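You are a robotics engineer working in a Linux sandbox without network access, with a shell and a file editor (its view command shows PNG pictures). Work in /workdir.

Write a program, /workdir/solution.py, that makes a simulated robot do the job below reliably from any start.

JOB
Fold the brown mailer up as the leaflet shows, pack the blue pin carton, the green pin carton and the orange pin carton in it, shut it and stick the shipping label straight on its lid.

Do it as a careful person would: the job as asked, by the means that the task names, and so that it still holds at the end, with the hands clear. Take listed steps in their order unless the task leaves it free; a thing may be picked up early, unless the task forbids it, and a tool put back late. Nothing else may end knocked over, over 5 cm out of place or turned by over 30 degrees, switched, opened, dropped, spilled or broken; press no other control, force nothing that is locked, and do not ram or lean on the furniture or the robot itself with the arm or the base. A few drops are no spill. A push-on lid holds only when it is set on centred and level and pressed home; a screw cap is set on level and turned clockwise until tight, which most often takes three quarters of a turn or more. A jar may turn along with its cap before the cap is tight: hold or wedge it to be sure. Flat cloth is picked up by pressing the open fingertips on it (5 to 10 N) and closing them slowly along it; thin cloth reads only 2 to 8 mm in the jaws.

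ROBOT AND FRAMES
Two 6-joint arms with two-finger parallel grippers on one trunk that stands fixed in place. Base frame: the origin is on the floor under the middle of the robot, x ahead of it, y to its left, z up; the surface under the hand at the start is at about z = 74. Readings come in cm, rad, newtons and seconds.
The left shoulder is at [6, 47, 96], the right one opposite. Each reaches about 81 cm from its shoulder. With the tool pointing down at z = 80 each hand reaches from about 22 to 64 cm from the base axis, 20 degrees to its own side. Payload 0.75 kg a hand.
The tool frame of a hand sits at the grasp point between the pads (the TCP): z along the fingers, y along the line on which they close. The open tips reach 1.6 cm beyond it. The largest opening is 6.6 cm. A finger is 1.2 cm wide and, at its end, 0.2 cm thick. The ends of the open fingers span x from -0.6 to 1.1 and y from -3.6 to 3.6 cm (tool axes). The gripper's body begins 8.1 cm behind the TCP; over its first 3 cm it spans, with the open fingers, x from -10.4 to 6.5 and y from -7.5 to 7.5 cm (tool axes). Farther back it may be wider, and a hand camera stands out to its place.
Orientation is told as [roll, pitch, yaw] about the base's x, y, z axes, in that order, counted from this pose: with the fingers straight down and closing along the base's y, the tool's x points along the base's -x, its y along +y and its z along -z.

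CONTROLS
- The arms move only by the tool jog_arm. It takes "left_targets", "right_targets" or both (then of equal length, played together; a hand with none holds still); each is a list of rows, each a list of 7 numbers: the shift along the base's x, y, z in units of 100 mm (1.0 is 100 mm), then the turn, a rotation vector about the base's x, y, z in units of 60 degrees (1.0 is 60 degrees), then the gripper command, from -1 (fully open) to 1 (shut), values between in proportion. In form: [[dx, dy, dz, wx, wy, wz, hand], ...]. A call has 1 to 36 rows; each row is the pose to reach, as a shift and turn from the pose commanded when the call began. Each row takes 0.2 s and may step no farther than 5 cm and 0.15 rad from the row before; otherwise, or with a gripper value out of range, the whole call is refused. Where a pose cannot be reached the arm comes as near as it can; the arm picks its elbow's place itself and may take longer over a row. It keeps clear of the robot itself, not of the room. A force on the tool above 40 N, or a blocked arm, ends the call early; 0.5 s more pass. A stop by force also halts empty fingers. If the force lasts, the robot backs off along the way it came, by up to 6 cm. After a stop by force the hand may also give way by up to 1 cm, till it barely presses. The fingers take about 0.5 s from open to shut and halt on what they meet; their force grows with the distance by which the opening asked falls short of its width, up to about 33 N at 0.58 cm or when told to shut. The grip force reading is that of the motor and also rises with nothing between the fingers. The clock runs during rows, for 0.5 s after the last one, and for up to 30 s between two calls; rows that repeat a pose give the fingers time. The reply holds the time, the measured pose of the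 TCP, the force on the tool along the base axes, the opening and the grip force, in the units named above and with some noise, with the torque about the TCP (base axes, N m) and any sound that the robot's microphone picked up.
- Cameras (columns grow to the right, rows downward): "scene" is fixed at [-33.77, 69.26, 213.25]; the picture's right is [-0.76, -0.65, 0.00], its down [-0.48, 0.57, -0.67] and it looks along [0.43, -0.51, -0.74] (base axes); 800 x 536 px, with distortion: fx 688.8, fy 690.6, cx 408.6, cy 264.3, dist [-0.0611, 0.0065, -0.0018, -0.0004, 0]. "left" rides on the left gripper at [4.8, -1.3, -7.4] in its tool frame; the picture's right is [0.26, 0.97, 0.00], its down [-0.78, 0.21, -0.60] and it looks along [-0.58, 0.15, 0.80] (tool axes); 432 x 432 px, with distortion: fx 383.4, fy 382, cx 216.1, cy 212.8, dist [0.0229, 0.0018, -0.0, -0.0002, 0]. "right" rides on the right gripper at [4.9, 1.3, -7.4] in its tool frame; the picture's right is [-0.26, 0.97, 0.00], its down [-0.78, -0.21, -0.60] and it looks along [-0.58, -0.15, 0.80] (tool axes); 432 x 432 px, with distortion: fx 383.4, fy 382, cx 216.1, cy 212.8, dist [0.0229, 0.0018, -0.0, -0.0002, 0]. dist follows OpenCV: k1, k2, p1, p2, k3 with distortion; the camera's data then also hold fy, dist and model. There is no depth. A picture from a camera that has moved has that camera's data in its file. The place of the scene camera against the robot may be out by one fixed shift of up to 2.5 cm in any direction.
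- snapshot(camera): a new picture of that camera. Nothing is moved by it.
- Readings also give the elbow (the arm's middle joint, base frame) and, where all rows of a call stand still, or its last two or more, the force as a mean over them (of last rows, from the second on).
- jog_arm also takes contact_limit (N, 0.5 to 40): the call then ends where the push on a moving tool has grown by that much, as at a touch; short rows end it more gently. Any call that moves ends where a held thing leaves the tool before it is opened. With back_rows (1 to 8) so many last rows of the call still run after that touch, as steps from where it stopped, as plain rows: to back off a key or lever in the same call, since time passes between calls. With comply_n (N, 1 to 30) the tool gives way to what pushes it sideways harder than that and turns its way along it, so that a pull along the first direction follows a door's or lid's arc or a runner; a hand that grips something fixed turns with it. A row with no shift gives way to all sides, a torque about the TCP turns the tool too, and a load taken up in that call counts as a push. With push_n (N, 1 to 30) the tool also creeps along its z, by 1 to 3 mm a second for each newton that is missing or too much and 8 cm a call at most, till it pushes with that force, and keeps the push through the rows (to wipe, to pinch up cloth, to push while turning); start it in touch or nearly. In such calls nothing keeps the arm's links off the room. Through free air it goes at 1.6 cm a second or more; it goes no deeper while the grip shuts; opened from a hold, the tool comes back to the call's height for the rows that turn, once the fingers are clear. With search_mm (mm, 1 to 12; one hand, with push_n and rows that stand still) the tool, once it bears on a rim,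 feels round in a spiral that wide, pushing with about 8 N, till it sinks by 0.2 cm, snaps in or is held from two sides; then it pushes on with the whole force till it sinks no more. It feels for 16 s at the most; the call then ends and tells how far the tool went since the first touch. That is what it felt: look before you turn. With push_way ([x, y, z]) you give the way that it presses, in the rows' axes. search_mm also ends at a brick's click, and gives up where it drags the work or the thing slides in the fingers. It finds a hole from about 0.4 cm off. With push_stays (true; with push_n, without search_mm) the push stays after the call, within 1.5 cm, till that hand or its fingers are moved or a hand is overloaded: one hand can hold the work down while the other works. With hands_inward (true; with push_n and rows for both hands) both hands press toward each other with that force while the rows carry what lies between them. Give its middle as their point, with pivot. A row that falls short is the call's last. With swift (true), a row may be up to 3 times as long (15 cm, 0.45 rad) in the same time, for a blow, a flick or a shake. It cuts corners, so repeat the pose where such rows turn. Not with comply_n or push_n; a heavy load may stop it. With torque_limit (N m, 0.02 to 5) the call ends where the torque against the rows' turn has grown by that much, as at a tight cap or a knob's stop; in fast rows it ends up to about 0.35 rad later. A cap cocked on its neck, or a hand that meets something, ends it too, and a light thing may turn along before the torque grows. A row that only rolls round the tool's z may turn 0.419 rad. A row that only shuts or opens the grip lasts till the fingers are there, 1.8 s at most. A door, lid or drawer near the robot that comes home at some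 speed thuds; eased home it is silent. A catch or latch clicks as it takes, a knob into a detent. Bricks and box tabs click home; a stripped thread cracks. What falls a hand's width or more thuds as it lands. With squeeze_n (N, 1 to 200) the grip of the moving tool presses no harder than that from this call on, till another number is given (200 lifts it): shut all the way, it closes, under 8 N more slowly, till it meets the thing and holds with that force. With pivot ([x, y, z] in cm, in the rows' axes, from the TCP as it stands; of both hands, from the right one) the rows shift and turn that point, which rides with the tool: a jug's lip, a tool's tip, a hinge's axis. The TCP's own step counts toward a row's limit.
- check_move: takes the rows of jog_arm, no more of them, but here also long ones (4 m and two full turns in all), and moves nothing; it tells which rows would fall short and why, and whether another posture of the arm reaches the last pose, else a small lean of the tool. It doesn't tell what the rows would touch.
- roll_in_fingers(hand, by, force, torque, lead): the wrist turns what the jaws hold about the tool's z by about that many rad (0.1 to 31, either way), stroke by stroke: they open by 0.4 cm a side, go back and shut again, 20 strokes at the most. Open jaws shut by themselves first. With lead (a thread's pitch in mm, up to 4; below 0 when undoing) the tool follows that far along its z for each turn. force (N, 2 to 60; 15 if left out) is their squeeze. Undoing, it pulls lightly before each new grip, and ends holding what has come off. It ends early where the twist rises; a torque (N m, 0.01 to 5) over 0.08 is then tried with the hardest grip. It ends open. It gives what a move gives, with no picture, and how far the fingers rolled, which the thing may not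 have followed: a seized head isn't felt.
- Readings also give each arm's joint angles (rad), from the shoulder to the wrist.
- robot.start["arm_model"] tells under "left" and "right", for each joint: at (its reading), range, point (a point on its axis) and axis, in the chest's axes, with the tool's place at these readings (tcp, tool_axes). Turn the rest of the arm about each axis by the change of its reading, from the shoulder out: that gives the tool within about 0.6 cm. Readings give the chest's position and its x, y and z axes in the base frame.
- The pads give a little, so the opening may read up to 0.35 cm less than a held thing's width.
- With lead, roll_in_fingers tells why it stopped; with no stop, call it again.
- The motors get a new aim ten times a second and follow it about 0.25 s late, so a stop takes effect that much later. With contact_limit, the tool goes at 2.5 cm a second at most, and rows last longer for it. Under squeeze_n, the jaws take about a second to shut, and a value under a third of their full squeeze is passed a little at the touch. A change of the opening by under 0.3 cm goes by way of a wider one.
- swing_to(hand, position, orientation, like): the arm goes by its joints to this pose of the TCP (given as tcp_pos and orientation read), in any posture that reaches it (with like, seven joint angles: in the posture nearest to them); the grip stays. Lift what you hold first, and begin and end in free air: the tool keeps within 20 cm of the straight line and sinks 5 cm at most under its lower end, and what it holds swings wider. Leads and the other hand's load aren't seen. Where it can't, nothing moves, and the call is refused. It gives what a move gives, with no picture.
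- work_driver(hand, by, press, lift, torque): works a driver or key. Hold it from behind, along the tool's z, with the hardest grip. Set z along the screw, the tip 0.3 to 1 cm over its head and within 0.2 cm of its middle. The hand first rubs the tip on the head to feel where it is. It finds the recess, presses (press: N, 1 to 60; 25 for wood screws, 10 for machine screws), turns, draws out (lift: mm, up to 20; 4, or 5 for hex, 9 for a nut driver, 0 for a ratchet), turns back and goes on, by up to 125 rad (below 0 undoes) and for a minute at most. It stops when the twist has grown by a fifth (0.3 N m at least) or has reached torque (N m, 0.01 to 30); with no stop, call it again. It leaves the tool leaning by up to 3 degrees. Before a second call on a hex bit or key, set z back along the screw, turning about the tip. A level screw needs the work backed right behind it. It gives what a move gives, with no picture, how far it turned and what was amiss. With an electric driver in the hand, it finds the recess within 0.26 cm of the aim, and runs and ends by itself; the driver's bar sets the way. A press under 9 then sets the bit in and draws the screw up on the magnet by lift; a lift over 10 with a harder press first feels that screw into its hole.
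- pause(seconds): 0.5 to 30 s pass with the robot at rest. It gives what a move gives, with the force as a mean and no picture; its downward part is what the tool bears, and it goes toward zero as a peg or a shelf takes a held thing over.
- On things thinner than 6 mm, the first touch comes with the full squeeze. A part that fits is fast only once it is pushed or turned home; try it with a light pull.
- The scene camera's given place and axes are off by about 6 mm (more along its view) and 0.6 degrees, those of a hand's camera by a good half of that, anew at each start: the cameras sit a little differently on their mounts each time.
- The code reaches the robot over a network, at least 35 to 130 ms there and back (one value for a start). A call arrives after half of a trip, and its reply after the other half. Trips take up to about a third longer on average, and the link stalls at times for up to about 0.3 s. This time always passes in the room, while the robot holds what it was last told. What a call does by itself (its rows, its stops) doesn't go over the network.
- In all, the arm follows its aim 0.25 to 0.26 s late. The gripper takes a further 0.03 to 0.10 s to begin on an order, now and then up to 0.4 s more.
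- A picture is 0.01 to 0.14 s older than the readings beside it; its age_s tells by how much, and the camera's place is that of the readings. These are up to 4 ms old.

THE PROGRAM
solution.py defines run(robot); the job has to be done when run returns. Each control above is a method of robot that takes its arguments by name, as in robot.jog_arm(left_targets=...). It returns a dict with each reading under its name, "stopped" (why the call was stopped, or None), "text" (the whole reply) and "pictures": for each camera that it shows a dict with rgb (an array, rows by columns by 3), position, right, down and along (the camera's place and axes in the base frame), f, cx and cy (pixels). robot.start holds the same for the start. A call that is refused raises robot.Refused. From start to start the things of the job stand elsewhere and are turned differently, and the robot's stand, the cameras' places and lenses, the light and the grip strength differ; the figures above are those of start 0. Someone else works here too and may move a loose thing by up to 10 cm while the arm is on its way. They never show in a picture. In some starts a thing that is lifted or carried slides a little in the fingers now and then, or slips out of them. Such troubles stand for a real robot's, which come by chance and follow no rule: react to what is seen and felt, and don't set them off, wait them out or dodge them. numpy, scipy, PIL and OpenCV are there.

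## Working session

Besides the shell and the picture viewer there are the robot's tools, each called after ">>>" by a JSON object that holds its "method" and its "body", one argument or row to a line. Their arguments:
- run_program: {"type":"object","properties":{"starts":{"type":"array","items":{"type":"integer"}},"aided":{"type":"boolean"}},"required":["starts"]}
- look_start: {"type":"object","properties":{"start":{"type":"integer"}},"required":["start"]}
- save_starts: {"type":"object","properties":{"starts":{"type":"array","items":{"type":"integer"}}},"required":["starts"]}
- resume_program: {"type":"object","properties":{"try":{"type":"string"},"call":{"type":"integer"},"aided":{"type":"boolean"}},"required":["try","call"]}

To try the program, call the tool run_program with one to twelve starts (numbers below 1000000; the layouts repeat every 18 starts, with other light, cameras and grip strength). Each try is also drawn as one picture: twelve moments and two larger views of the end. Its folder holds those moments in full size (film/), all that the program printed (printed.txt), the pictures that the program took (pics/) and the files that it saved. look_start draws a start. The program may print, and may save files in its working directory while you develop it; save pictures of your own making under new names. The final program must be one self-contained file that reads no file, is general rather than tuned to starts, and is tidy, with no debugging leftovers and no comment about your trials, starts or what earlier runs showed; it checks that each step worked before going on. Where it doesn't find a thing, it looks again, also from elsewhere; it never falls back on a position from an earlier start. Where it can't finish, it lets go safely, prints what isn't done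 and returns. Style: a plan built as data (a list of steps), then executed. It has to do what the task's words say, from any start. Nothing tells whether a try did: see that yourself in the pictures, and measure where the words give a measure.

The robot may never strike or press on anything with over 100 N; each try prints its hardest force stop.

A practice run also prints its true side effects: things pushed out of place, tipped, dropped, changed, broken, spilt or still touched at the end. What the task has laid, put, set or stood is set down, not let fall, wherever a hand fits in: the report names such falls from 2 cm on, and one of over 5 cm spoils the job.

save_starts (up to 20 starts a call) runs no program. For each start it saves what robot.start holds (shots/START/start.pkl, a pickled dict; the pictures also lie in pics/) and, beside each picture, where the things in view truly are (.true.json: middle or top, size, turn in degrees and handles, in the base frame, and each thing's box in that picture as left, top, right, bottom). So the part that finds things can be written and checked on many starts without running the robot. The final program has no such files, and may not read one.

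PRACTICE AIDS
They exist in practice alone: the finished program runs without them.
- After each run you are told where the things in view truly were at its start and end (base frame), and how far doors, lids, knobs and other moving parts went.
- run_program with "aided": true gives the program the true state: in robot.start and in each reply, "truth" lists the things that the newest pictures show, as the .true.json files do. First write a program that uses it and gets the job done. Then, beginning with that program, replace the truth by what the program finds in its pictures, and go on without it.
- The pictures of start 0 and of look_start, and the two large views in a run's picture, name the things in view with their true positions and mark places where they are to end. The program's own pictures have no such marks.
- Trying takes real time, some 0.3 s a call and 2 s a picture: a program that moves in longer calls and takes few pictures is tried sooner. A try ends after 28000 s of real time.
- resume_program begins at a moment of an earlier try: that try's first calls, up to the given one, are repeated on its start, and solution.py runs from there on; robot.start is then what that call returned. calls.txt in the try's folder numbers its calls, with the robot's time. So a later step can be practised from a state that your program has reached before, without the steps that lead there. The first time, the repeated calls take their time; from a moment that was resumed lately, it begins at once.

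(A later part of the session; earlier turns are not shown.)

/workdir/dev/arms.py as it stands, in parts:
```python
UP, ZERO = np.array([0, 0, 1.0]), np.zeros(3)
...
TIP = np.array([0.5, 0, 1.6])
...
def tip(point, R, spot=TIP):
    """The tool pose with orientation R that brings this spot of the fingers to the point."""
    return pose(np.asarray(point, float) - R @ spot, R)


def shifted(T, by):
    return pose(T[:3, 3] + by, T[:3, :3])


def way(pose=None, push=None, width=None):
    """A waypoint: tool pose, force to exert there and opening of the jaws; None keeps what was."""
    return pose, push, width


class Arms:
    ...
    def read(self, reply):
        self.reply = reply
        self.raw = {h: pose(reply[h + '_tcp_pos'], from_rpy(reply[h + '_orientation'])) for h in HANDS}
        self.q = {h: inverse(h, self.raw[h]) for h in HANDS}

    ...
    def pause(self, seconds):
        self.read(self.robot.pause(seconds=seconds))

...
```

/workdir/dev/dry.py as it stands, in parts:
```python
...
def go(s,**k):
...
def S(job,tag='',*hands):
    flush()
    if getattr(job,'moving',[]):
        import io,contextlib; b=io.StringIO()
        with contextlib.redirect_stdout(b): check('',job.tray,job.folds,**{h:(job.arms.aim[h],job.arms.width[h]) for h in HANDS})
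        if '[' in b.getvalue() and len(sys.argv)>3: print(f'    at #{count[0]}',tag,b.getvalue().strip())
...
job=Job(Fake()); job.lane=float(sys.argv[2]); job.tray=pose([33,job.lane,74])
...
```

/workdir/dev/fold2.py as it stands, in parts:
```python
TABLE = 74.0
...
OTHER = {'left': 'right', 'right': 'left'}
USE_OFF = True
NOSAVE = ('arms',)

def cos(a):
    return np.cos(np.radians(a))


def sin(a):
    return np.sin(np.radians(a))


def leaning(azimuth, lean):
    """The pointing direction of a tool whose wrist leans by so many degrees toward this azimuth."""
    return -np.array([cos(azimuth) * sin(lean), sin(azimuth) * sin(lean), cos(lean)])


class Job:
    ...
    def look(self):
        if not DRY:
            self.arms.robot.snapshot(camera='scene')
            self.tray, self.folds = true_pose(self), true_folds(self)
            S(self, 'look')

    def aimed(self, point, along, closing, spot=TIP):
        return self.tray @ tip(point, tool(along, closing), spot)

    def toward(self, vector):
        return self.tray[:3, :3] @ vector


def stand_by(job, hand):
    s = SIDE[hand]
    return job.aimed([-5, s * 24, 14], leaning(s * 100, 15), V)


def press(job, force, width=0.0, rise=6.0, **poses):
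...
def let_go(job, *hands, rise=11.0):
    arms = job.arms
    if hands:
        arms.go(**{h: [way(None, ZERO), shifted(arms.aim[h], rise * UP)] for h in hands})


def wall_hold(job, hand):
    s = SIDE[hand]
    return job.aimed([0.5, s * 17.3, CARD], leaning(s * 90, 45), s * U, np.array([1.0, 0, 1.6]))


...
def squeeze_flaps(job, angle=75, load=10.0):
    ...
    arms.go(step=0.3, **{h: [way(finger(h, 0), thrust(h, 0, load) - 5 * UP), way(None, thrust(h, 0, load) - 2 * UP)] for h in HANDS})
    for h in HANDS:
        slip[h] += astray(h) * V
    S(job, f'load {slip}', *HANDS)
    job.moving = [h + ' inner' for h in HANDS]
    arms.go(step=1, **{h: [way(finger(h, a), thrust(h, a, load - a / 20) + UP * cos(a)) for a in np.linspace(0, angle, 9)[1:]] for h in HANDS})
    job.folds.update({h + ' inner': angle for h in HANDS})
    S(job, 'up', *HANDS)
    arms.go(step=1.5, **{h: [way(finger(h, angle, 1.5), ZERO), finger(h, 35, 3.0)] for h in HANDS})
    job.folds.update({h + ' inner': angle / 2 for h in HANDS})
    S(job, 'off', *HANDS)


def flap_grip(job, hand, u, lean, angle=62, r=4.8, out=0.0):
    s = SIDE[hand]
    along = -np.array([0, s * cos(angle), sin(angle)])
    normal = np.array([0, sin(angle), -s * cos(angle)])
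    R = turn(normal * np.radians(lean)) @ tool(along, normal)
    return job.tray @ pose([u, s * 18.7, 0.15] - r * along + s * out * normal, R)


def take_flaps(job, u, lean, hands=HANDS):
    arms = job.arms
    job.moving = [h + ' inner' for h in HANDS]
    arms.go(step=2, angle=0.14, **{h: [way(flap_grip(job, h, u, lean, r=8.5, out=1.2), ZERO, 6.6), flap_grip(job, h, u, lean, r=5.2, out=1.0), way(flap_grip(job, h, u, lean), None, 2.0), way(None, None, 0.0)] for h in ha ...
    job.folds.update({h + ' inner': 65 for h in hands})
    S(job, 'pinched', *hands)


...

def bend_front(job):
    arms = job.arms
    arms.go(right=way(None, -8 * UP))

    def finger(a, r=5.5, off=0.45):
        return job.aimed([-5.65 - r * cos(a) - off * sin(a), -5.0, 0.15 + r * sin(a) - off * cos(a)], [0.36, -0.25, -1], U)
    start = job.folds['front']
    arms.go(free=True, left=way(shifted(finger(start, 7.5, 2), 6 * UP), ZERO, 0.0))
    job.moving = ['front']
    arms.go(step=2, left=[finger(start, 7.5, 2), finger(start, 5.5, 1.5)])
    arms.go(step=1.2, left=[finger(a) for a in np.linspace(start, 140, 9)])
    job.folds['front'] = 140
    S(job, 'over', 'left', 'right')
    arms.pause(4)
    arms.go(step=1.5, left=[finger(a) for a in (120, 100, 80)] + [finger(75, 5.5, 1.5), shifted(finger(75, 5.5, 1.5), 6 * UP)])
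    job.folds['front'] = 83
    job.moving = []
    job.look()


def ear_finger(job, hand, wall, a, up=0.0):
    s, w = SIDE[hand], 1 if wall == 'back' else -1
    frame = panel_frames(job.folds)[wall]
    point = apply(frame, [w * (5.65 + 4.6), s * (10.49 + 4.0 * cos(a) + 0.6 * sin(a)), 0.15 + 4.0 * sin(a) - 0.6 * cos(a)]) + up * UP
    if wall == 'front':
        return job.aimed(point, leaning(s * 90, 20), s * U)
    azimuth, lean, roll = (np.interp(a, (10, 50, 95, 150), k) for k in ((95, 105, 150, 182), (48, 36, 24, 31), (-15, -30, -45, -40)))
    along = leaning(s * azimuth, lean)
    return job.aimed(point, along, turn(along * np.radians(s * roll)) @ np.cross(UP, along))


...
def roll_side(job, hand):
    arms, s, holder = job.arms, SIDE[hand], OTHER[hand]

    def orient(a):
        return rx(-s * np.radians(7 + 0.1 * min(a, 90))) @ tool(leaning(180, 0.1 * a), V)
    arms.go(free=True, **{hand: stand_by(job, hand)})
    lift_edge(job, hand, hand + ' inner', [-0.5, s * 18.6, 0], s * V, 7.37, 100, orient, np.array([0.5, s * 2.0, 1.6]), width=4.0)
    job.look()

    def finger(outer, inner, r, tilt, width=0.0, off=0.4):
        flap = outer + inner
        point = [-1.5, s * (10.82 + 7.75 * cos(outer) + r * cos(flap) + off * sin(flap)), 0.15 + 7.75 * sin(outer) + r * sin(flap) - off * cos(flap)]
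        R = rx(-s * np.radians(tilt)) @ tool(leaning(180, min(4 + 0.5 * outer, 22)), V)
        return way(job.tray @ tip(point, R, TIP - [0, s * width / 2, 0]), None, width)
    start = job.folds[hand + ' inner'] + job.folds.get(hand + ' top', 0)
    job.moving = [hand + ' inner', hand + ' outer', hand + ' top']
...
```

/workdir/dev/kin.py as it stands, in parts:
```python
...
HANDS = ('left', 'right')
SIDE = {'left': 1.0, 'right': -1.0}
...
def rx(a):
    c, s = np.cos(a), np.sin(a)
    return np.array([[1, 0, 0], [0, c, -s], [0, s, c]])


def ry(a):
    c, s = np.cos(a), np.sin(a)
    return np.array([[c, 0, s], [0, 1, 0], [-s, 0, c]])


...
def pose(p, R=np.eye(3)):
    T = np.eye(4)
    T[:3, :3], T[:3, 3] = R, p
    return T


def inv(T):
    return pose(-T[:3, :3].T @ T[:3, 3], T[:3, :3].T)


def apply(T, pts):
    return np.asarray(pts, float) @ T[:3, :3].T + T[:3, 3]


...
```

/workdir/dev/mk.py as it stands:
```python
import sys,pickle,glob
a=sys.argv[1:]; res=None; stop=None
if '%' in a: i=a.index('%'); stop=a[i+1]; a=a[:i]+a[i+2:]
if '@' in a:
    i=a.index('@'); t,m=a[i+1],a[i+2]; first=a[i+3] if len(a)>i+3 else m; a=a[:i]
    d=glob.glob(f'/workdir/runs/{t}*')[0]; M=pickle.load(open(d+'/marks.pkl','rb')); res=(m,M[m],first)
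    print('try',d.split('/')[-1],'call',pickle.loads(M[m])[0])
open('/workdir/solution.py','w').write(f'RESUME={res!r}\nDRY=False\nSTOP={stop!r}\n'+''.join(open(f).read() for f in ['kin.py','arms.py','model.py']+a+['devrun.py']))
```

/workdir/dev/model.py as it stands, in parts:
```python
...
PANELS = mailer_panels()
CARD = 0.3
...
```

```bash
cd /workdir/dev; python3 - <<'E'
s=open('fold2.py').read()
a=s.index('def take_flaps'); b=s.index('def bend_front')
new='''def take_flap_paths(job, hand, u, lean):
    s = SIDE[hand]
    grip = flap_grip(job, hand, u, lean)
    spot = TIP + [0, s * 3.3, 0]
    outside = [tip(apply(job.tray, [u, s * v, h]), grip[:3, :3], spot) for v, h in ((27.2, 6), (27.0, 1.2))]
    return [way(outside[0], ZERO, 6.6), outside[1], flap_grip(job, hand, u, lean, r=5.1, out=1.0), way(grip, None, 2.0), way(None, None, 0.0)]


def rock(job, u, angle):
    """Rocks the blank that both hands hold over the crease at u, so that the table bends the wall beyond it."""
    arms = job.arms
    grips = {h: inv(job.tray) @ arms.aim[h] for h in HANDS}

    def at(hand, a):
        R = ry(np.radians(a) * np.sign(u))
        return way(job.tray @ pose(np.array([u, 0, 0]) - R @ [u, 0, 0], R) @ grips[hand], job.toward([np.sign(u) * 2.0 * (a > 0), 0, -7 if a > 0 else -2]))
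    job.moving = list(PANELS)
    arms.go(step=2, angle=0.1, hold=2, **{h: [at(h, a) for a in np.linspace(0, angle, 6)] for h in HANDS})
    S(job, 'rocked', *HANDS)
    arms.go(step=2, angle=0.13, **{h: [at(h, a) for a in np.linspace(angle, 0, 5)[1:]] for h in HANDS})
    job.folds['back' if u > 0 else 'front'] = 22
    job.moving = []
    S(job, 'flat', *HANDS)


def drop_flap(job, *hands):
    arms = job.arms
    job.moving = [h + ' inner' for h in HANDS]
    arms.go(**{h: [way(None, ZERO, 3.0), way(None, None, 6.0), arms.aim[h] @ pose([0, 0, -6])] for h in hands})
    job.folds.update({h + ' inner': 32 for h in hands})
    job.moving = []


def bear_down(job, hand, force):
    arms = job.arms
    arms.go(step=0.4, **{hand: way(shifted(arms.aim[hand], -0.7 * UP), -6 * UP)})
    arms.go(**{hand: way(arms.at(hand), -force * UP)})
    S(job, 'bears', hand)


def start_walls(job):
    arms = job.arms
    job.moving = [h + ' inner' for h in HANDS]
    arms.go(step=2, angle=0.14, hold=2, **{h: take_flap_paths(job, h, -3.7, 30) for h in HANDS})
    job.folds.update({h + ' inner': 62 for h in HANDS})
    S(job, 'pinched', *HANDS)
    rock(job, -5.65, 52)
    job.moving = [h + ' inner' for h in HANDS]
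    arms.go(step=2, angle=0.14, hold=2, **{h: [way(None, ZERO, 1.6), way(), flap_grip(job, h, 3.7, -5), way(None, None, 0.0)] for h in HANDS})
    S(job, 'pinched', *HANDS)
    rock(job, 5.65, 55)
    drop_flap(job, 'left')
    bear_down(job, 'right', 12)
    job.look()


def raise_back(job):
    arms = job.arms

    def finger(a, off=0.8, v=6.6):
        return job.aimed([5.65 + 22.6 * cos(a) + off * sin(a), v, 0.15 + 22.6 * sin(a) - off * cos(a)], leaning(90, np.interp(a, (25, 50), (62, 75))), U)
    arms.go(free=True, left=way(shifted(finger(22, 3.5, 14), 5 * UP), ZERO, 0.0))
    arms.go(left=[finger(22, 3.5, 12), finger(22, 3.5)])
    S(job, 'under', 'left')
    job.moving = ['tuck', 'lid', 'back']
    for stage in (np.linspace(22, 90, 7), np.linspace(100, 153, 6)):
        arms.go(step=3, left=[finger(a) for a in stage])
        job.folds['back'] = stage[-1]
        S(job, 'raising', 'left', 'right')
    arms.pause(4)
    arms.go(left=[finger(a) for a in range(140, 69, -10)])
    job.folds['back'] = 83
    job.moving = []
    S(job, 'back', 'left', 'right')
    arms.go(left=finger(70, v=21))
    job.look()


def carry(job):
    arms = job.arms
    goal = pose([43, job.lane, TABLE])
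    grip = inv(job.tray) @ arms.aim['right']
    arms.go(free=True, left=stand_by(job, 'left'), right=way(None, ZERO))
    job.moving = list(PANELS)
    arms.go(step=2, right=goal @ grip)
    job.tray = goal
    bear_down(job, 'right', 12)
    job.moving = []
    job.look()


'''
s=s[:a]+new+s[b:]
s=s.replace("    arms.go(right=way(None, -8 * UP))\n","")
a=s.index('def bend_front'); b=s.index('def ear_finger')
s=s[:a]+'''def bend_front(job):
    arms = job.arms

    def finger(a, r=5.3, off=0.45):
        lean = np.interp(a, (20, 90, 150), (25, 20, 20))
        return job.aimed([-5.65 - r * cos(a) - off * sin(a), -1.0, 0.15 + r * sin(a) - off * cos(a)], leaning(145, lean), U)
    arms.go(free=True, left=way(shifted(finger(8, 9.3, 0.3), 6 * UP), ZERO, 0.0))
    arms.go(step=2, left=finger(8, 9.3, 0.3))
    job.moving = ['front']
    for stage in ([finger(10, 7, 0.3), finger(20, 6.0), finger(35, 5.5)], [finger(a) for a in np.linspace(50, 90, 4)], [finger(a) for a in np.linspace(105, 153, 4)]):
        arms.go(step=1.2, left=stage)
        S(job, 'front', 'left', 'right')
    job.folds['front'] = 150
    S(job, 'over', 'left', 'right')
    arms.pause(4)
    arms.go(step=1.5, left=[finger(a) for a in (125, 100, 80)] + [finger(75, 5.5, 1.5), shifted(finger(75, 5.5, 1.5), 6 * UP)])
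    job.folds['front'] = 83
    job.moving = []
    job.look()


'''+s[b:]
s=s[:s.index('PLAN =')]+"PLAN = [(park,), (place_blank,), (squeeze_flaps,), (start_walls,), (raise_back,), (carry,), (bend_front,), (fold_ears, 'left')]\n"
s=s.replace("""    arms.go(step=1.5, **{h: [way(finger(h, angle, 1.5), ZERO), finger(h, 35, 3.0)] for h in HANDS})""","""    arms.go(step=1.5, **{h: way(finger(h, angle, 1.5), ZERO) for h in HANDS})""").replace("angle / 2 for h in HANDS","32 for h in HANDS")
open('fold2.py','w').write(s)
E
python3 dry.py fold2.py 3 0 2>&1 | grep -v Warn | cut -c1-260
```

```text
== park () 0 # 0
== place_blank () 0 # 0
== squeeze_flaps () 9 # 6
== start_walls () 20 # 12
  #13 line 179 start_walls n=13: [r feeder 0.0 rail@6]
    at #13 pinched l d=36 q3=42 q4=60 q5=-14 [left inner:finger 0.0] | r d=39 q3=45 q4=59 q5=-7 [right inner:finger 0.0] | gap 33.4
  #14 line 153 rock n=13: [l plate -0.5 cam@8] [r sing 0.1 @9] [r plate -0.5 cam@8] [l sing 0.2 @9] [l lim 0.0 [ 0.89  0.18  2.69  3.03  0.26 -2.47]@12] [r lim 0.0 [ 1.04  0.26  2.52 -2.83  0.16 -2.75]@12]
    at #14 rocked l d=19 q3=173 q4=15 q5=-141 LIMIT [plate:cam -0.5] | r d=24 q3=-162 q4=9 q5=-158 [plate:cam -0.5] | gap 33.4
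  #15 line 155 rock n=8: [l sing 0.2 @0] [l plate -0.5 cam@0] [r sing 0.1 @0] [r plate -0.5 cam@0]
    at #16 pinched l d=31 q3=63 q4=25 q5=-30 [left inner:finger 0.0] | r d=34 q3=59 q4=23 q5=-17 [right inner:finger 0.0] | gap 35.0
  #20 line 171 bear_down n=2: [r right inner 0.0 finger@0]
  #21 line 172 bear_down n=1: [r right inner 0.0 finger@0]
== raise_back () 40 # 21
  #23 line 198 raise_back n=4: [l tuck 0.0 finger@3]
    at #24 raising l d=37 q3=97 q4=60 q5=-131 [tuck:finger 0.2] | r d=34 q3=61 q4=22 q5=-19 [right inner:finger 0.0] | gap 26.0
  #25 line 202 raise_back n=12: [l lim 0.0 [ 0.95  0.41  2.63  2.51  1.23 -3.08]@11] [l plate -0.5 cam@11]
    at #25 raising l d=21 q3=144 q4=70 q5=-177 LIMIT [plate:cam -0.5] [tuck:finger 0.3] | r d=34 q3=61 q4=22 q5=-19 [right inner:finger 0.0] | gap 28.4
  #26 line 206 raise_back n=16: [l lim 0.0 [ 0.9   0.32  2.61  2.42  1.15 -3.  ]@0] [l plate 0.1 cam@0]
== carry () 60 # 27
    at #31 bears l d=28 q3=15 q4=44 q5=25 | r d=44 q3=43 q4=33 q5=-7 [right inner:finger 0.0] | gap 41.2
== bend_front () 66 # 31
  #33 line 234 bend_front n=3: [l plate -0.5 rail@1]
  #34 line 237 bend_front n=6: [l plate -0.5 rail@0]
    at #34 front l d=45 q3=-24 q4=29 q5=-4 | r d=44 q3=43 q4=33 q5=-7 [right inner:finger 0.0] | gap 15.9
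    at #35 front l d=48 q3=-13 q4=39 q5=-21 | r d=44 q3=43 q4=33 q5=-7 [right inner:finger 0.0] | gap 12.5
    at #36 front l d=51 q3=-10 q4=40 q5=-27 | r d=44 q3=43 q4=33 q5=-7 [right inner:finger 0.0] | gap 9.6
    at #36 over l d=51 q3=-10 q4=40 q5=-27 | r d=44 q3=43 q4=33 q5=-7 [right inner:finger 0.0] | gap 9.6
== fold_ears ('left',) 83 # 37
  #39 line 266 fold_ears n=3: [l left back ear 0.6 finger@2]
    at #40 left back ear l d=48 q3=-38 q4=41 q5=119 | r d=44 q3=43 q4=33 q5=-7 [right inner:finger 0.0] | gap 17.5
  #44 line 266 fold_ears n=3: [l left front ear 0.5 finger@2]
  #45 line 268 fold_ears n=18: [l front 0.3 finger@17]
    at #45 left front ear l d=44 q3=23 q4=39 q5=-63 [front:finger 0.3] [left front ear:finger 0.0] | r d=44 q3=43 q4=33 q5=-7 [right inner:finger 0.0] | gap 19.4
end 108.74999999999999
```

```bash
cd /workdir/dev; python3 - <<'E'
s=open('fold2.py').read()
a=s.index('def rock('); b=s.index('def ear_finger')
new='''def rock(job, u, angle, ahead=0.0):
    """Rocks the blank that both hands hold over the crease at u, so that the table bends the wall beyond it."""
    arms = job.arms
    grips = {h: inv(job.tray) @ arms.aim[h] for h in HANDS}
    job.moving = list(PANELS)
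    if ahead:
        job.tray = pose([ahead, job.lane, TABLE])
        arms.go(step=2.5, **{h: way(job.tray @ grips[h], ZERO) for h in HANDS})

    def at(hand, a):
        R = ry(np.radians(a) * np.sign(u))
        return way(job.tray @ pose(np.array([u, 0, 0]) - R @ [u, 0, 0], R) @ grips[hand], job.toward([np.sign(u) * 2.0 * (a > 0), 0, -7 if a > 0 else -2]))
    arms.go(step=2, angle=0.1, hold=3, **{h: [at(h, a) for a in np.linspace(0, angle, 6)] for h in HANDS})
    S(job, 'rocked', *HANDS)
    arms.go(step=2, angle=0.13, **{h: [at(h, a) for a in np.linspace(angle, 0, 5)[1:]] for h in HANDS})
    job.folds['back' if u > 0 else 'front'] = 0.52 * (angle - 7)
    job.moving = []
    S(job, 'flat', *HANDS)


def start_walls(job):
    arms = job.arms
    job.moving = [h + ' inner' for h in HANDS]
    arms.go(step=2, angle=0.14, hold=2, **{h: take_flap_paths(job, h, 3.7, -14) for h in HANDS})
    job.folds.update({h + ' inner': FLAP for h in HANDS})
    S(job, 'pinched', *HANDS)
    rock(job, 5.65, 73)
    job.moving = [h + ' inner' for h in HANDS]
    arms.go(step=2, angle=0.14, hold=2, **{h: [way(None, ZERO, 1.6), way(), flap_grip(job, h, -3.7, 35), way(None, None, 0.0)] for h in HANDS})
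    S(job, 'pinched', *HANDS)
    rock(job, -5.65, 56, 41)
    job.moving = [h + ' inner' for h in HANDS]
    arms.go(**{h: [way(None, ZERO, 3.0), way(None, None, 6.0), arms.aim[h] @ pose([0, 0, -8])] for h in HANDS})
    job.folds.update({h + ' inner': 32 for h in HANDS})
    job.moving = []
    job.look()


def bend_front(job):
    arms = job.arms

    def finger(a, r=5.3, off=0.45):
        lean = np.interp(a, (20, 90, 150), (32, 24, 24))
        return job.aimed([-5.65 - r * cos(a) - off * sin(a), 2.8, 0.15 + r * sin(a) - off * cos(a)], leaning(np.interp(a, (20, 90, 150), (140, 120, 110)), lean), U)
    arms.go(free=True, left=way(shifted(finger(8, 9.3, 0.3), 6 * UP), ZERO, 0.0))
    press(job, 20, rise=9, right=job.aimed([3.6, -3.0, CARD], leaning(-90, 33), V))
    arms.go(step=2, left=finger(8, 9.3, 0.3))
    job.moving = ['front']
    for stage in ([finger(10, 7, 0.3), finger(20, 6.0), finger(35, 5.5)], [finger(a) for a in np.linspace(50, 90, 4)], [finger(a) for a in np.linspace(105, 153, 4)]):
        arms.go(step=1.2, left=stage)
        job.folds['front'] = {3: 35}.get(len(stage), 90 if job.folds['front'] < 80 else 150)
        S(job, 'front', 'left', 'right')
    arms.pause(4)
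    arms.go(step=1.5, left=[finger(a) for a in (125, 100, 80)] + [finger(75, 5.5, 1.5), shifted(finger(75, 5.5, 1.5), 6 * UP)])
    job.folds['front'] = 83
    job.moving = []
    let_go(job, 'right')
    job.look()


def raise_back(job):
    arms = job.arms

    def finger(a, off=0.8, v=6.6):
        along = leaning(np.interp(a, (30, 70, 110, 150), (105, 95, 80, 70)), np.interp(a, (30, 60, 150), (68, 75, 65)))
        return job.aimed([5.65 + 22.6 * cos(a) + off * sin(a), v, 0.15 + 22.6 * sin(a) - off * cos(a)], along, U)
    arms.go(free=True, left=way(shifted(finger(34, 4, 20), 3 * UP), ZERO, 0.0), right=shifted(wall_hold(job, 'right'), 8 * UP))
    press(job, 18, 5.0, right=wall_hold(job, 'right'))
    arms.go(left=[finger(34, 4, 13), finger(34, 4)])
    S(job, 'under', 'left')
    job.moving = ['tuck', 'lid', 'back']
    for stage in (np.linspace(34, 60, 3), np.linspace(70, 100, 4), np.linspace(110, 153, 5)):
        arms.go(step=3, left=[finger(a) for a in stage])
        job.folds['back'] = stage[-1]
        S(job, 'raising', 'left', 'right')
    arms.pause(4)
    arms.go(left=[finger(a) for a in range(140, 69, -10)])
    job.folds['back'] = 83
    job.moving = []
    S(job, 'back', 'left', 'right')
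    arms.go(left=finger(70, v=21))
    arms.go(free=True, left=stand_by(job, 'left'))
    job.look()


'''
s=s[:a]+new+s[b:]
s=s.replace("angle=62, r=4.8","angle=FLAP, r=4.8").replace("USE_OFF = True","USE_OFF = True\nFLAP = 68")
s=s[:s.index('PLAN =')]+"PLAN = [(park,), (place_blank,), (squeeze_flaps,), (start_walls,), (bend_front,), (raise_back,), (fold_ears, 'left'), (hold_base, 'left'), (fold_ears, 'right'), (roll_side, 'right'), (hold_base, 'right'), (roll_side, 'left')]\n"
a=s.index("    def orient(a):\n        return rx(-s"); b=s.index("    def finger(outer, inner")
s=s[:a]+"    arms.go(free=True, **{hand: stand_by(job, hand)})\n\n"+s[b:]
open('fold2.py','w').write(s)
E
python3 dry.py fold2.py 3 0 2>&1 | grep -v Warn | cut -c1-260 | head -40
```

```text
== park () 0 # 0
== place_blank () 0 # 0
== squeeze_flaps () 9 # 6
== start_walls () 20 # 12
  #13 line 168 start_walls n=13: [r sing 0.2 @7] [l sing 0.2 @9]
    at #13 pinched l d=30 q3=62 q4=11 q5=-23 [left inner:finger 0.0] | r d=33 q3=37 q4=10 q5=9 [right inner:finger 0.0] | gap 31.8
  #14 line 157 rock n=19: [l sing 0.2 @0] [r sing 0.2 @0] [l table -1.3 stub@15] [r table -1.3 stub@15]
    at #14 rocked l d=54 q3=37 q4=104 q5=27 [table:stub -1.3] | r d=57 q3=42 q4=105 q5=34 [table:stub -1.3] | gap 31.8
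  #15 line 159 rock n=12: [l table 0.4 stub@0] [r table 0.4 stub@0] [l sing 0.2 @11] [r sing 0.2 @11]
  #16 line 173 start_walls n=12: [l sing 0.2 @0] [r sing 0.2 @0]
    at #16 pinched l d=38 q3=36 q4=66 q5=-4 [left inner:finger 0.0] | r d=41 q3=39 q4=66 q5=3 [right inner:finger 0.0] | gap 30.5
  #18 line 157 rock n=14: [l sing 0.0 @10] [r sing 0.1 @10]
  #19 line 159 rock n=8: [l sing 0.2 @0] [r sing 0.2 @0]
== bend_front () 42 # 20
  #26 line 191 bend_front n=3: [l plate -0.5 rail@1] [l sing 0.3 @2]
  #27 line 194 bend_front n=6: [l sing 0.2 @5] [l plate -0.5 rail@0]
    at #27 front l d=38 q3=-48 q4=13 q5=22 [plate:rail 0.1] [front:finger 0.3] | r d=53 q3=39 q4=40 q5=15 | gap 10.7
  #28 line 194 bend_front n=8: [l sing 0.2 @0]
    at #28 front l d=42 q3=6 q4=24 q5=-38 [front:finger 0.2] | r d=53 q3=39 q4=40 q5=15 | gap 7.2
== raise_back () 67 # 31
  #35 line 52 press n=2: [r right inner 0.5 finger@1]
  #37 line 213 raise_back n=5: [l far -59.7 @4] [l tuck 0.0 finger@4]
  #38 line 217 raise_back n=6: [l far -58.8 @0]
    at #38 raising l d=53 q3=87 q4=60 q5=-114 [tuck:finger 0.0] | r d=40 q3=80 q4=40 q5=-131 [right inner:finger 0.5] | gap 28.1
    at #39 raising l d=44 q3=82 q4=65 q5=-116 [tuck:finger 0.2] | r d=40 q3=80 q4=40 q5=-131 [right inner:finger 0.5] | gap 24.5
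    at #40 raising l d=34 q3=89 q4=61 q5=-137 | r d=40 q3=80 q4=40 q5=-131 [right inner:finger 0.5] | gap 26.9
== fold_ears ('left',) 94 # 43
  #45 line 248 fold_ears n=3: [l left back ear 0.6 finger@2]
  #46 line 250 fold_ears n=23: [l sing 0.3 @11]
    at #46 left back ear l d=47 q3=-40 q4=41 q5=123 | r d=40 q3=80 q4=40 q5=-131 [right inner:finger 0.5] | gap 16.6
  #50 line 248 fold_ears n=3: [l left front ear 0.5 finger@2]
  #51 line 250 fold_ears n=18: [l front 0.3 finger@17]
    at #51 left front ear l d=43 q3=24 q4=37 q5=-63 [front:finger 0.3] [left front ear:finger 0.0] | r d=40 q3=80 q4=40 q5=-131 [right inner:finger 0.5] | gap 17.8
== hold_base ('left',) 120 # 53
  #54 line 60 let_go n=7: [r right inner 0.5 finger@0]
== fold_ears ('right',) 133 # 60
  #62 line 248 fold_ears n=3: [r right back ear 0.6 finger@2]
  #63 line 250 fold_ears n=23: [hands 0.2 @22]
  #64 line 254 fold_ears n=5: [hands 1.5 @0]
  #67 line 248 fold_ears n=3: [r right front ear 0.5 finger@2]
```

```bash
cd /workdir/dev; python3 - <<'E'
s=open('fold2.py').read()
a=s.index('def rock('); b=s.index('def ear_finger')
new='''def rock(job, u, angle):
    """Rocks the blank that both hands hold over the crease at u, so that the table bends the wall beyond it."""
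    arms = job.arms
    grips = {h: inv(job.tray) @ arms.aim[h] for h in HANDS}
    job.moving = list(PANELS)

    def at(hand, a):
        R = ry(np.radians(a) * np.sign(u))
        return way(job.tray @ pose(np.array([u, 0, 0]) - R @ [u, 0, 0], R) @ grips[hand], job.toward([np.sign(u) * 2.0 * (a > 0), 0, -7 if a > 0 else -2]))
    arms.go(step=2, angle=0.1, hold=3, **{h: [at(h, a) for a in np.linspace(0, angle, 6)] for h in HANDS})
    S(job, 'rocked', *HANDS)
    arms.go(step=2, angle=0.13, **{h: [at(h, a) for a in np.linspace(angle, 0, 5)[1:]] for h in HANDS})
    job.folds['back' if u > 0 else 'front'] = 0.5 * (angle - 7)
    job.moving = []
    S(job, 'flat', *HANDS)


def drop_flaps(job, *hands):
    arms = job.arms
    job.moving = [h + ' inner' for h in HANDS]
    arms.go(**{h: [way(None, ZERO, 3.0), way(None, None, 6.0), arms.aim[h] @ pose([0, 0, -7])] for h in hands})
    job.folds.update({h + ' inner': 32 for h in hands})
    job.moving = []


def bear_down(job, hand, force):
    arms = job.arms
    arms.go(step=0.4, **{hand: way(shifted(arms.aim[hand], -0.7 * UP), -6 * UP)})
    arms.go(**{hand: way(arms.at(hand), -force * UP)})
    S(job, 'bears', hand)


def start_back(job):
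    arms = job.arms
    job.moving = [h + ' inner' for h in HANDS]
    arms.go(step=2, angle=0.14, hold=2, **{h: take_flap_paths(job, h, 3.7, -3) for h in HANDS})
    job.folds.update({h + ' inner': FLAP for h in HANDS})
    S(job, 'pinched', *HANDS)
    rock(job, 5.65, 53)
    drop_flaps(job, 'left')
    job.moving = [h + ' inner' for h in HANDS]
    bear_down(job, 'right', 12)
    job.look()


def raise_back(job):
    arms = job.arms

    def finger(a, off=0.8, v=6.6):
        along = leaning(np.interp(a, (30, 70, 110, 150), (95, 95, 80, 70)), np.interp(a, (25, 55, 150), (63, 75, 65)))
        return job.aimed([5.65 + 22.6 * cos(a) + off * sin(a), v, 0.15 + 22.6 * sin(a) - off * cos(a)], along, U)
    arms.go(free=True, left=way(shifted(finger(22, 3.5, 15), 5 * UP), ZERO, 0.0))
    arms.go(left=[finger(22, 3.5, 12), finger(22, 3.5)])
    S(job, 'under', 'left')
    job.moving = list(PANELS)
    for stage in (np.linspace(22, 50, 3), np.linspace(60, 90, 4)):
        arms.go(step=3, left=[finger(a) for a in stage])
        job.folds['back'] = stage[-1]
        S(job, 'raising', 'left', 'right')
    grip = inv(job.tray) @ arms.aim['right']
    job.tray = pose([43, job.lane, TABLE])
    arms.go(step=2.5, left=finger(105), right=way(job.tray @ grip, [3, 0, -8]))
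    S(job, 'carried', 'left', 'right')
    arms.go(step=3, left=[finger(a) for a in np.linspace(115, 158, 5)], right=way(None, -12 * UP))
    job.folds['back'] = 153
    S(job, 'over', 'left', 'right')
    arms.pause(4)
    arms.go(left=[finger(a) for a in range(145, 69, -10)])
    job.folds['back'] = 83
    job.moving = []
    S(job, 'back', 'left', 'right')
    arms.go(left=finger(70, v=21))
    job.look()


def start_front(job):
    arms = job.arms
    path = take_flap_paths(job, 'left', -3.7, 38)
    job.moving = [h + ' inner' for h in HANDS]
    arms.go(free=True, left=path[0], right=way(None, ZERO))
    grip = flap_grip(job, 'right', -3.7, 38)
    arms.go(step=2, angle=0.14, hold=2, left=path[1:], right=[way(None, None, 1.6), grip, grip, way(None, None, 0.0)])
    job.folds.update({h + ' inner': FLAP for h in HANDS})
    S(job, 'pinched', *HANDS)
    rock(job, -5.65, 53)
    drop_flaps(job, *HANDS)
    job.look()


def bend_front(job):
    arms = job.arms

    def finger(a, r=5.3, off=0.7):
        along = leaning(np.interp(a, (25, 70, 150), (100, 125, 135)), np.interp(a, (25, 70, 150), (18, 24, 26)))
        return job.aimed([-5.65 - r * cos(a) - off * sin(a), -6.5, 0.15 + r * sin(a) - off * cos(a)], along, V)
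    arms.go(free=True, left=way(shifted(finger(12, 9.3), 9 * UP), ZERO, 0.0), right=stand_by(job, 'right'))
    press(job, 20, 2.5, right=job.aimed([2.7, -13.2, CARD], leaning(-95, 48), -U, np.array([1.0, 0, 1.6])))
    arms.go(step=2, left=finger(12, 9.3))
    job.moving = ['front']
    for stage, end in (([finger(14, 7.5), finger(24, 6.5), finger(38, 5.8)], 38), ([finger(a) for a in np.linspace(50, 90, 4)], 90), ([finger(a) for a in np.linspace(105, 155, 4)], 150)):
        arms.go(step=1.2, left=stage)
        job.folds['front'] = end
        S(job, 'front', 'left', 'right')
    arms.pause(4)
    arms.go(step=1.5, left=[finger(a) for a in (125, 100, 80)] + [finger(75, 5.5, 1.5), shifted(finger(75, 5.5, 1.5), 6 * UP)])
    job.folds['front'] = 83
    job.moving = []
    job.look()


'''
s=s[:a]+new+s[b:]
s=s.replace("FLAP = 68","FLAP = 64")
s=s[:s.index('PLAN =')]+"PLAN = [(park,), (place_blank,), (squeeze_flaps,), (start_back,), (raise_back,), (start_front,), (bend_front,), (fold_ears, 'left'), (hold_base, 'left'), (fold_ears, 'right'), (roll_side, 'right'), (hold_base, 'right'), (roll_side, 'left')]\n"
open('fold2.py','w').write(s)
E
python3 dry.py fold2.py 3 0 2>&1 | grep -v Warn | cut -c1-230 | head -34
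```

```text
== park () 0 # 0
== place_blank () 0 # 0
== squeeze_flaps () 9 # 6
== start_back () 20 # 12
  #13 line 180 start_back n=13: [r feeder 0.2 rail@6]
    at #13 pinched l d=32 q3=54 q4=27 q5=-21 [left inner:finger 0.0] | r d=35 q3=50 q4=25 q5=-7 [right inner:finger 0.0] | gap 34.2
    at #18 bears l d=31 q3=41 q4=36 q5=-9 | r d=35 q3=51 q4=25 q5=-10 [right inner:finger 0.0] | gap 37.4
== raise_back () 32 # 18
  #20 line 197 raise_back n=4: [l tuck 0.0 finger@3]
    at #20 under l d=56 q3=75 q4=57 q5=-112 [tuck:finger 0.0] | r d=35 q3=51 q4=25 q5=-10 [right inner:finger 0.0] | gap 33.1
    at #21 raising l d=48 q3=90 q4=60 q5=-123 [tuck:finger 0.0] | r d=35 q3=51 q4=25 q5=-10 [right inner:finger 0.0] | gap 28.4
    at #22 raising l d=38 q3=90 q4=59 q5=-124 [tuck:finger 0.2] | r d=35 q3=51 q4=25 q5=-10 [right inner:finger 0.0] | gap 25.5
    at #23 carried l d=45 q3=80 q4=67 q5=-115 | r d=45 q3=37 q4=37 q5=-0 [right inner:finger 0.0] | gap 25.3
    at #24 over l d=35 q3=89 q4=62 q5=-139 [tuck:finger 0.0] | r d=45 q3=37 q4=37 q5=-0 [right inner:finger 0.0] | gap 28.6
== start_front () 54 # 26
    at #28 pinched l d=49 q3=32 q4=83 q5=-4 [left inner:finger 0.0] | r d=51 q3=36 q4=84 q5=3 [right inner:finger 0.0] | gap 31.9
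  #29 line 154 rock n=14: [l sing 0.2 @10] [r sing 0.2 @10]
== bend_front () 66 # 31
  #32 line 240 bend_front n=6: [l left wing 0.0 stub@1]
  #34 line 50 press n=3: [r right back ear 0.3 finger@2] [r right inner 0.0 cam@2]
  #35 line 52 press n=2: [r right back ear 0.2 finger@1] [r right inner 0.0 cam@0]
    at #38 front l d=50 q3=7 q4=38 q5=55 [front:finger 0.4] | r d=44 q3=82 q4=38 q5=-128 [right back ear:finger 0.2] [right inner:cam 0.0] | gap 8.8
    at #39 front l d=51 q3=-5 q4=36 q5=60 [front:finger 0.2] | r d=44 q3=82 q4=38 q5=-128 [right back ear:finger 0.2] [right inner:cam 0.0] | gap 7.2
    at #40 front l d=53 q3=-8 q4=36 q5=58 | r d=44 q3=82 q4=38 q5=-128 [right front ear:finger 0.0] [right back ear:finger 0.2] [right inner:cam 0.0] | gap 4.0
== fold_ears ('left',) 88 # 41
  #42 line 272 fold_ears n=8: [l tuck 0.2 stub@3]
  #43 line 273 fold_ears n=3: [l left back ear 0.6 finger@2]
    at #44 left back ear l d=48 q3=-38 q4=41 q5=119 | r d=44 q3=82 q4=38 q5=-128 [right back ear:finger 0.2] [right inner:cam 0.0] | gap 13.3
  #48 line 273 fold_ears n=3: [l left front ear 0.5 finger@2]
  #49 line 275 fold_ears n=18: [l front 0.3 finger@17]
    at #49 left front ear l d=44 q3=23 q4=39 q5=-63 [front:finger 0.3] [left front ear:finger 0.0] | r d=44 q3=82 q4=38 q5=-128 [right back ear:finger 0.2] [right inner:cam 0.0] | gap 14.6
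== hold_base ('left',) 115 # 51
  #52 line 60 let_go n=8: [r right back ear 0.2 finger@0] [r right inner 0.0 cam@0]
== fold_ears ('right',) 128 # 58
```

```bash
cd /workdir/dev; python3 - <<'E'
s=open('fold2.py').read()
s=s.replace("""    arms.go(free=True, left=way(shifted(finger(12, 9.3), 9 * UP), ZERO, 0.0), right=stand_by(job, 'right'))
    press(job, 20, 2.5, right=job.aimed([2.7, -13.2, CARD], leaning(-95, 48), -U, np.array([1.0, 0, 1.6])))""","""    hold = job.aimed([2.6, -13.2, CARD], leaning(-95, 43), -U, np.array([1.0, 0, 1.6]))
    arms.go(free=True, left=[job.aimed([-12, 20, 12], leaning(100, 15), V), way(shifted(finger(12, 9.3), 7 * UP), ZERO, 0.0)], right=[stand_by(job, 'right'), shifted(hold, job.toward([-2, -3, 8]))])
    press(job, 20, 1.5, rise=4, right=hold)""")
open('fold2.py','w').write(s)
E
python3 dry.py fold2.py 3 2>&1 | grep -v Warn | cut -c1-230 | sed -n '10,16p'; python3 mk.py fold2.py % fold_ears_left @ 015 start_back
```

```text
== bend_front () 66 # 31
  #34 line 50 press n=2: [r right inner 0.3 cam@1]
  #35 line 52 press n=2: [r right back ear 0.6 finger@1] [r right inner 0.0 cam@1]
== fold_ears ('left',) 88 # 41
  #42 line 273 fold_ears n=8: [l tuck 0.2 stub@3]
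  #43 line 274 fold_ears n=3: [l left back ear 0.6 finger@2]
  #48 line 274 fold_ears n=3: [l left front ear 0.5 finger@2]
try 015_start7 call 31
```

>>> {"method": "resume_program", "body": {
  "try": "015_start7",
  "call": 31,
  "aided": true
}}

```text
start 7: the program ran to its end; ended at 128 s after 35 calls; force stops 0; side effects: mailer right side is still touched; mailer right inner is still touched; picture: runs/017_start7/film.png
truly, at the start (base frame, cm): brown mailer middle [34.5, -1.0, 74.1], turned -88.0 degrees; blue pin carton middle [51.0, 28.6, 74.8], turned -180.0 degrees; brown mailer inside top [34.9, -1.0, 74.3], turned -88.0 degrees; green pin carton middle [52.8, 21.8, 74.8], turned -9.0 degrees; orange pin carton middle [55.2, 35.8, 74.8], turned -17.0 degrees; shipping label middle [43.1, -52.7, 81.5], turned -108.0 degrees; brown mailer right outer wall middle [35.1, -15.5, 74.1], turned to -0.0 degrees (shut 90.0, open 0.0); brown mailer left inner wall middle [33.7, 21.4, 74.1], turned to 0.0 degrees (shut 90.0, open 0.0); brown mailer right front ear middle [25.8, -14.4, 74.1], turned to -0.0 degrees (shut 90.0, open 0.0); brown mailer left wall top middle [33.8, 17.5, 74.1], turned to 0.0 degrees (shut 90.0, open 0.0); brown mailer right wall top middle [35.2, -19.5, 74.1], turned to 0.0 degrees (shut 90.0, open 0.0); brown mailer front wall middle [25.2, -1.4, 74.1], turned to -0.0 degrees (shut 90.0, open 0.0); brown mailer right back ear middle [44.2, -13.7, 74.1], turned to 0.0 degrees (shut 90.0, open 0.0); brown mailer left outer wall middle [34.0, 13.5, 74.1], turned to -0.0 degrees (shut 90.0, open 0.0); brown mailer back wall middle [43.8, -0.7, 74.1], turned to -0.0 degrees (shut 90.0, open 0.0); brown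 mailer left back ear middle [43.2, 12.3, 74.1], turned to 0.0 degrees (shut 90.0, open 0.0)
truly, at the end (base frame, cm): brown mailer middle [40.7, 2.8, 74.1], turned -93.0 degrees; blue pin carton middle [34.3, 48.1, 74.8], turned -90.0 degrees; brown mailer inside top [41.1, 2.8, 74.3], turned -93.0 degrees; green pin carton middle [26.4, 47.9, 74.8], turned 90.0 degrees; orange pin carton middle [42.4, 48.6, 74.8], turned -91.0 degrees; shipping label middle [43.1, -52.7, 81.5], turned -108.0 degrees; brown mailer right outer wall middle [40.0, -11.7, 74.1], turned to -0.0 degrees (shut 90.0, open 0.0); brown mailer right wall top middle [39.8, -15.7, 74.1], turned to -0.2 degrees (shut 90.0, open 0.0); brown mailer right back ear middle [46.8, -10.6, 77.5], turned to -0.9 degrees (shut 90.0, open 0.0); brown mailer right inner wall middle [39.6, -19.0, 76.1], turned to 33.1 degrees (shut 90.0, open 0.0); brown mailer right front ear middle [30.9, -9.8, 74.8], turned to 1.1 degrees (shut 90.0, open 0.0); brown mailer right lid wing middle [48.9, -10.1, 86.5], turned to 0.1 degrees (shut 90.0, open 0.0); brown mailer front wall middle [31.4, 3.2, 74.8], turned to 10.4 degrees (shut 90.0, open 0.0); brown mailer back wall middle [47.4, 2.4, 77.6], turned to 71.8 degrees (shut 90.0, open 0.0); brown mailer lid middle [49.5, 2.3, 86.5], turned to 8.7 degrees (shut 90.0, open 0.0); brown mailer tuck flap middle [50.9, 2.3, 95.2], turned to 1.2 degrees (shut 90.0, open 0.0)
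truly, parts that move: brown mailer right outer wall turns from 90 (shut) to 0 (open) degrees: -0 at the start, -45.2 to 5.3 on the way, -0 at the end; brown mailer left inner wall turns from 90 (shut) to 0 (open) degrees: 0 at the start, 0 to 57.9 on the way, 30.3 at the end; brown mailer right front ear turns from 90 (shut) to 0 (open) degrees: -0 at the start, -0 to 1.3 on the way, 1.1 at the end; brown mailer left wall top turns from 90 (shut) to 0 (open) degrees: 0 at the start, -0.6 to 8.2 on the way, 1.2 at the end; brown mailer right wall top turns from 90 (shut) to 0 (open) degrees: 0 at the start, -3.9 to 6.4 on the way, -0.2 at the end; brown mailer front wall turns from 90 (shut) to 0 (open) degrees: -0 at the start, -0 to 10.4 on the way, 10.4 at the end; brown mailer right back ear turns from 90 (shut) to 0 (open) degrees: 0 at the start, -5.2 to 1 on the way, -0.9 at the end; brown mailer left outer wall turns from 90 (shut) to 0 (open) degrees: -0 at the start, -3.5 to 4.9 on the way, 2.2 at the end
```

```bash
cd /workdir; cat $(ls -d runs/* | tail -1)/out.txt
```

```text
== start_back call 31 t 56.3
[32] pinched l: e[-0.11  0.02 -0.07] F[-2.  2.  1.] w0.21 r: e[ 0.04  0.07 -0.15] F[-2. -2.  2.] w0.21 | [31.2, 1.9, 74.2] y1 t0 Lo=5 Lt=7 Li=51 Ro=5 Rt=6 Ri=51
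[33] rocked l: e[ 0.11 -0.17  0.09] F[-5. -0.  7.] w0.21 r: e[0.06 0.21 0.47] F[-8. -3. 16.] w0.21 | [34.3, 2.2, 78.9] y0 t52 front~89 back~7 Lo=-4 Lt=7 Li=58 Ro=-4 Rt=4 Ri=63
[34] flat l: e[ 0.04  0.   -0.14] F[ 3. -1. -1.] w0.21 r: e[ 0.01  0.04 -0.35] F[ 2.  1. -2.] w0.21 | [31.3, 1.9, 74.2] y0 t0 back~19 Lo=3 Lt=7 Li=53 Ro=3 Rt=6 Ri=55
[37] bears r: e[ 0.   -0.09 -0.07] F[-1. -4. 17.] w0.21 | [31.3, 1.8, 74.2] y0 t0 back~17 Li=30 Ri=62
[38] look | [31.3, 1.8, 74.2] y0 t0 back~17 Li=30 Ri=62
== raise_back call 38 t 69.1
[40] under l: e[1.04 1.43 0.34] F[-6.  5.  2.] w0.0 | [31.9, 1.9, 74.6] y-2 t2 back=16 Li~30 Ro=2 Ri=61
[41] raising l: e[ 0.63  0.67 -0.02] F[ 6.  0. -2.] w0.0 r: e[-0.06 -0.04 -0.08] F[1. 1. 9.] w0.23 | [31.6, 1.9, 75.4] y-1 t6 back=42 lid=7 Li~30 Ro=4 Ri=61
[42] raising l: e[0.73 0.4  0.07] F[ 5. -1. -0.] w0.0 r: e[-0.09 -0.02 -0.09] F[0. 0. 9.] w0.23 | [31.2, 1.8, 75.8] y0 t6 back=80 lid=10 Li~30 Ro=2 Rt=4 Ri=60 Rbe=-2
[43] carried l: e[ 0.3   0.25 -0.05] F[-4.  2.  0.] w0.0 r: e[-0.5   0.6  -0.17] F[-7. -2. 11.] w0.29 | [40.4, 3.5, 75.7] y6 t6 back=91 lid=8 Li~30 Ro=2 Rt=3 Ri=59
[44] over l: e[ 0.26 -0.11  0.46] F[2. 0. 2.] w0.0 r: e[-0.47  0.57 -0.17] F[ 1.  2. 11.] w0.32 | [40.5, 3.5, 74.1] y6 t0 back~137 lid=22 Li~30 Ri=58 Rbe=-3
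[46] back l: e[-0.19 -0.08  0.08] F[-6.  2.  0.] w0.0 r: e[-0.48  0.57 -0.17] F[-0.  2. 10.] w0.32 | [40.5, 3.5, 74.2] y6 t0 back=78 lid=10 Li~30 Ri=58
[48] look | [40.5, 3.5, 74.2] y6 t0 front~2 back=78 lid~10 Li~30 Ri=58
== start_front call 48 t 91.5
[50] pinched l: e[-0.26  0.15 -0.18] F[-3.  2.  0.] w0.0 r: e[-0.07 -0.01 -0.09] F[-5. -3.  4.] w0.36 | [40.3, 2.7, 74.4] y-3 t1 front~7 back~74 lid~10 Lo=2 Lt=6 Li=47 Rt=5 Ri=61
[51] rocked l: e[-0.46  0.1  -0.37] F[ 2. -2. -0.] w0.0 r: e[0.44 0.61 1.21] F[-1. -4. 23.] w0.29 | [34.7, 1.6, 81.8] y-5 t53 front~58 back~107 lid~10 Lo=-3 Lt=8 Li=57 Ro=-45 Rt=-4 Ri=99
[52] flat l: e[-0.38 -0.08 -0.17] F[-6. -0.  1.] w0.0 r: e[ 0.33 -0.08 -0.15] F[-3. -0.  2.] w0.34 | [40.3, 2.7, 74.9] y-2 t1 front~26 back~76 lid~10 Lo=2 Lt=6 Li=47 Ro=-5 Rt=2 Ri=67
[54] look | [40.7, 2.8, 74.6] y-3 t2 front~10 back~73 lid~10 Lo=2 Li=30 Ro=-9 Rt=2 Ri=50
== bend_front call 54 t 105.6
[59] press r: e[-0.   -0.03 -0.01] F[ 2. -1. 22.] w1.53 | [40.7, 2.8, 74.1] y-3 t0 front=10 back=72 lid=9 Lo~2 Li~30 Ri=33
[61] front l: e[ 0.03 -0.03 -0.32] F[ 2. -4. -1.] w0.0 r: e[-0.01 -0.03 -0.01] F[ 0.  0. 18.] w1.53 | [40.7, 2.8, 74.1] y-3 t0 front=10 back=72 lid=9 Lo~2 Li~30 Ri=33
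[62] front l: e[0.12 0.02 0.2 ] F[-2.  5.  2.] w0.0 r: e[-0.01 -0.02 -0.01] F[ 0.  0. 17.] w1.53 | [40.7, 2.8, 74.1] y-3 t0 front=10 back=72 lid=9 Lo~2 Li~30 Ri=33
[63] front l: e[0.07 0.01 0.24] F[-3.  5.  1.] w0.0 r: e[-0.01 -0.02 -0.01] F[ 0. -1. 18.] w1.53 | [40.7, 2.8, 74.1] y-3 t0 front=10 back=72 lid=9 Lo~2 Li~30 Ri=33
[66] look | [40.7, 2.8, 74.1] y-3 t0 front=10 back=72 lid=9 Lo~2 Li~30 Ri=33
== fold_ears_left call 66 t 127.9
```

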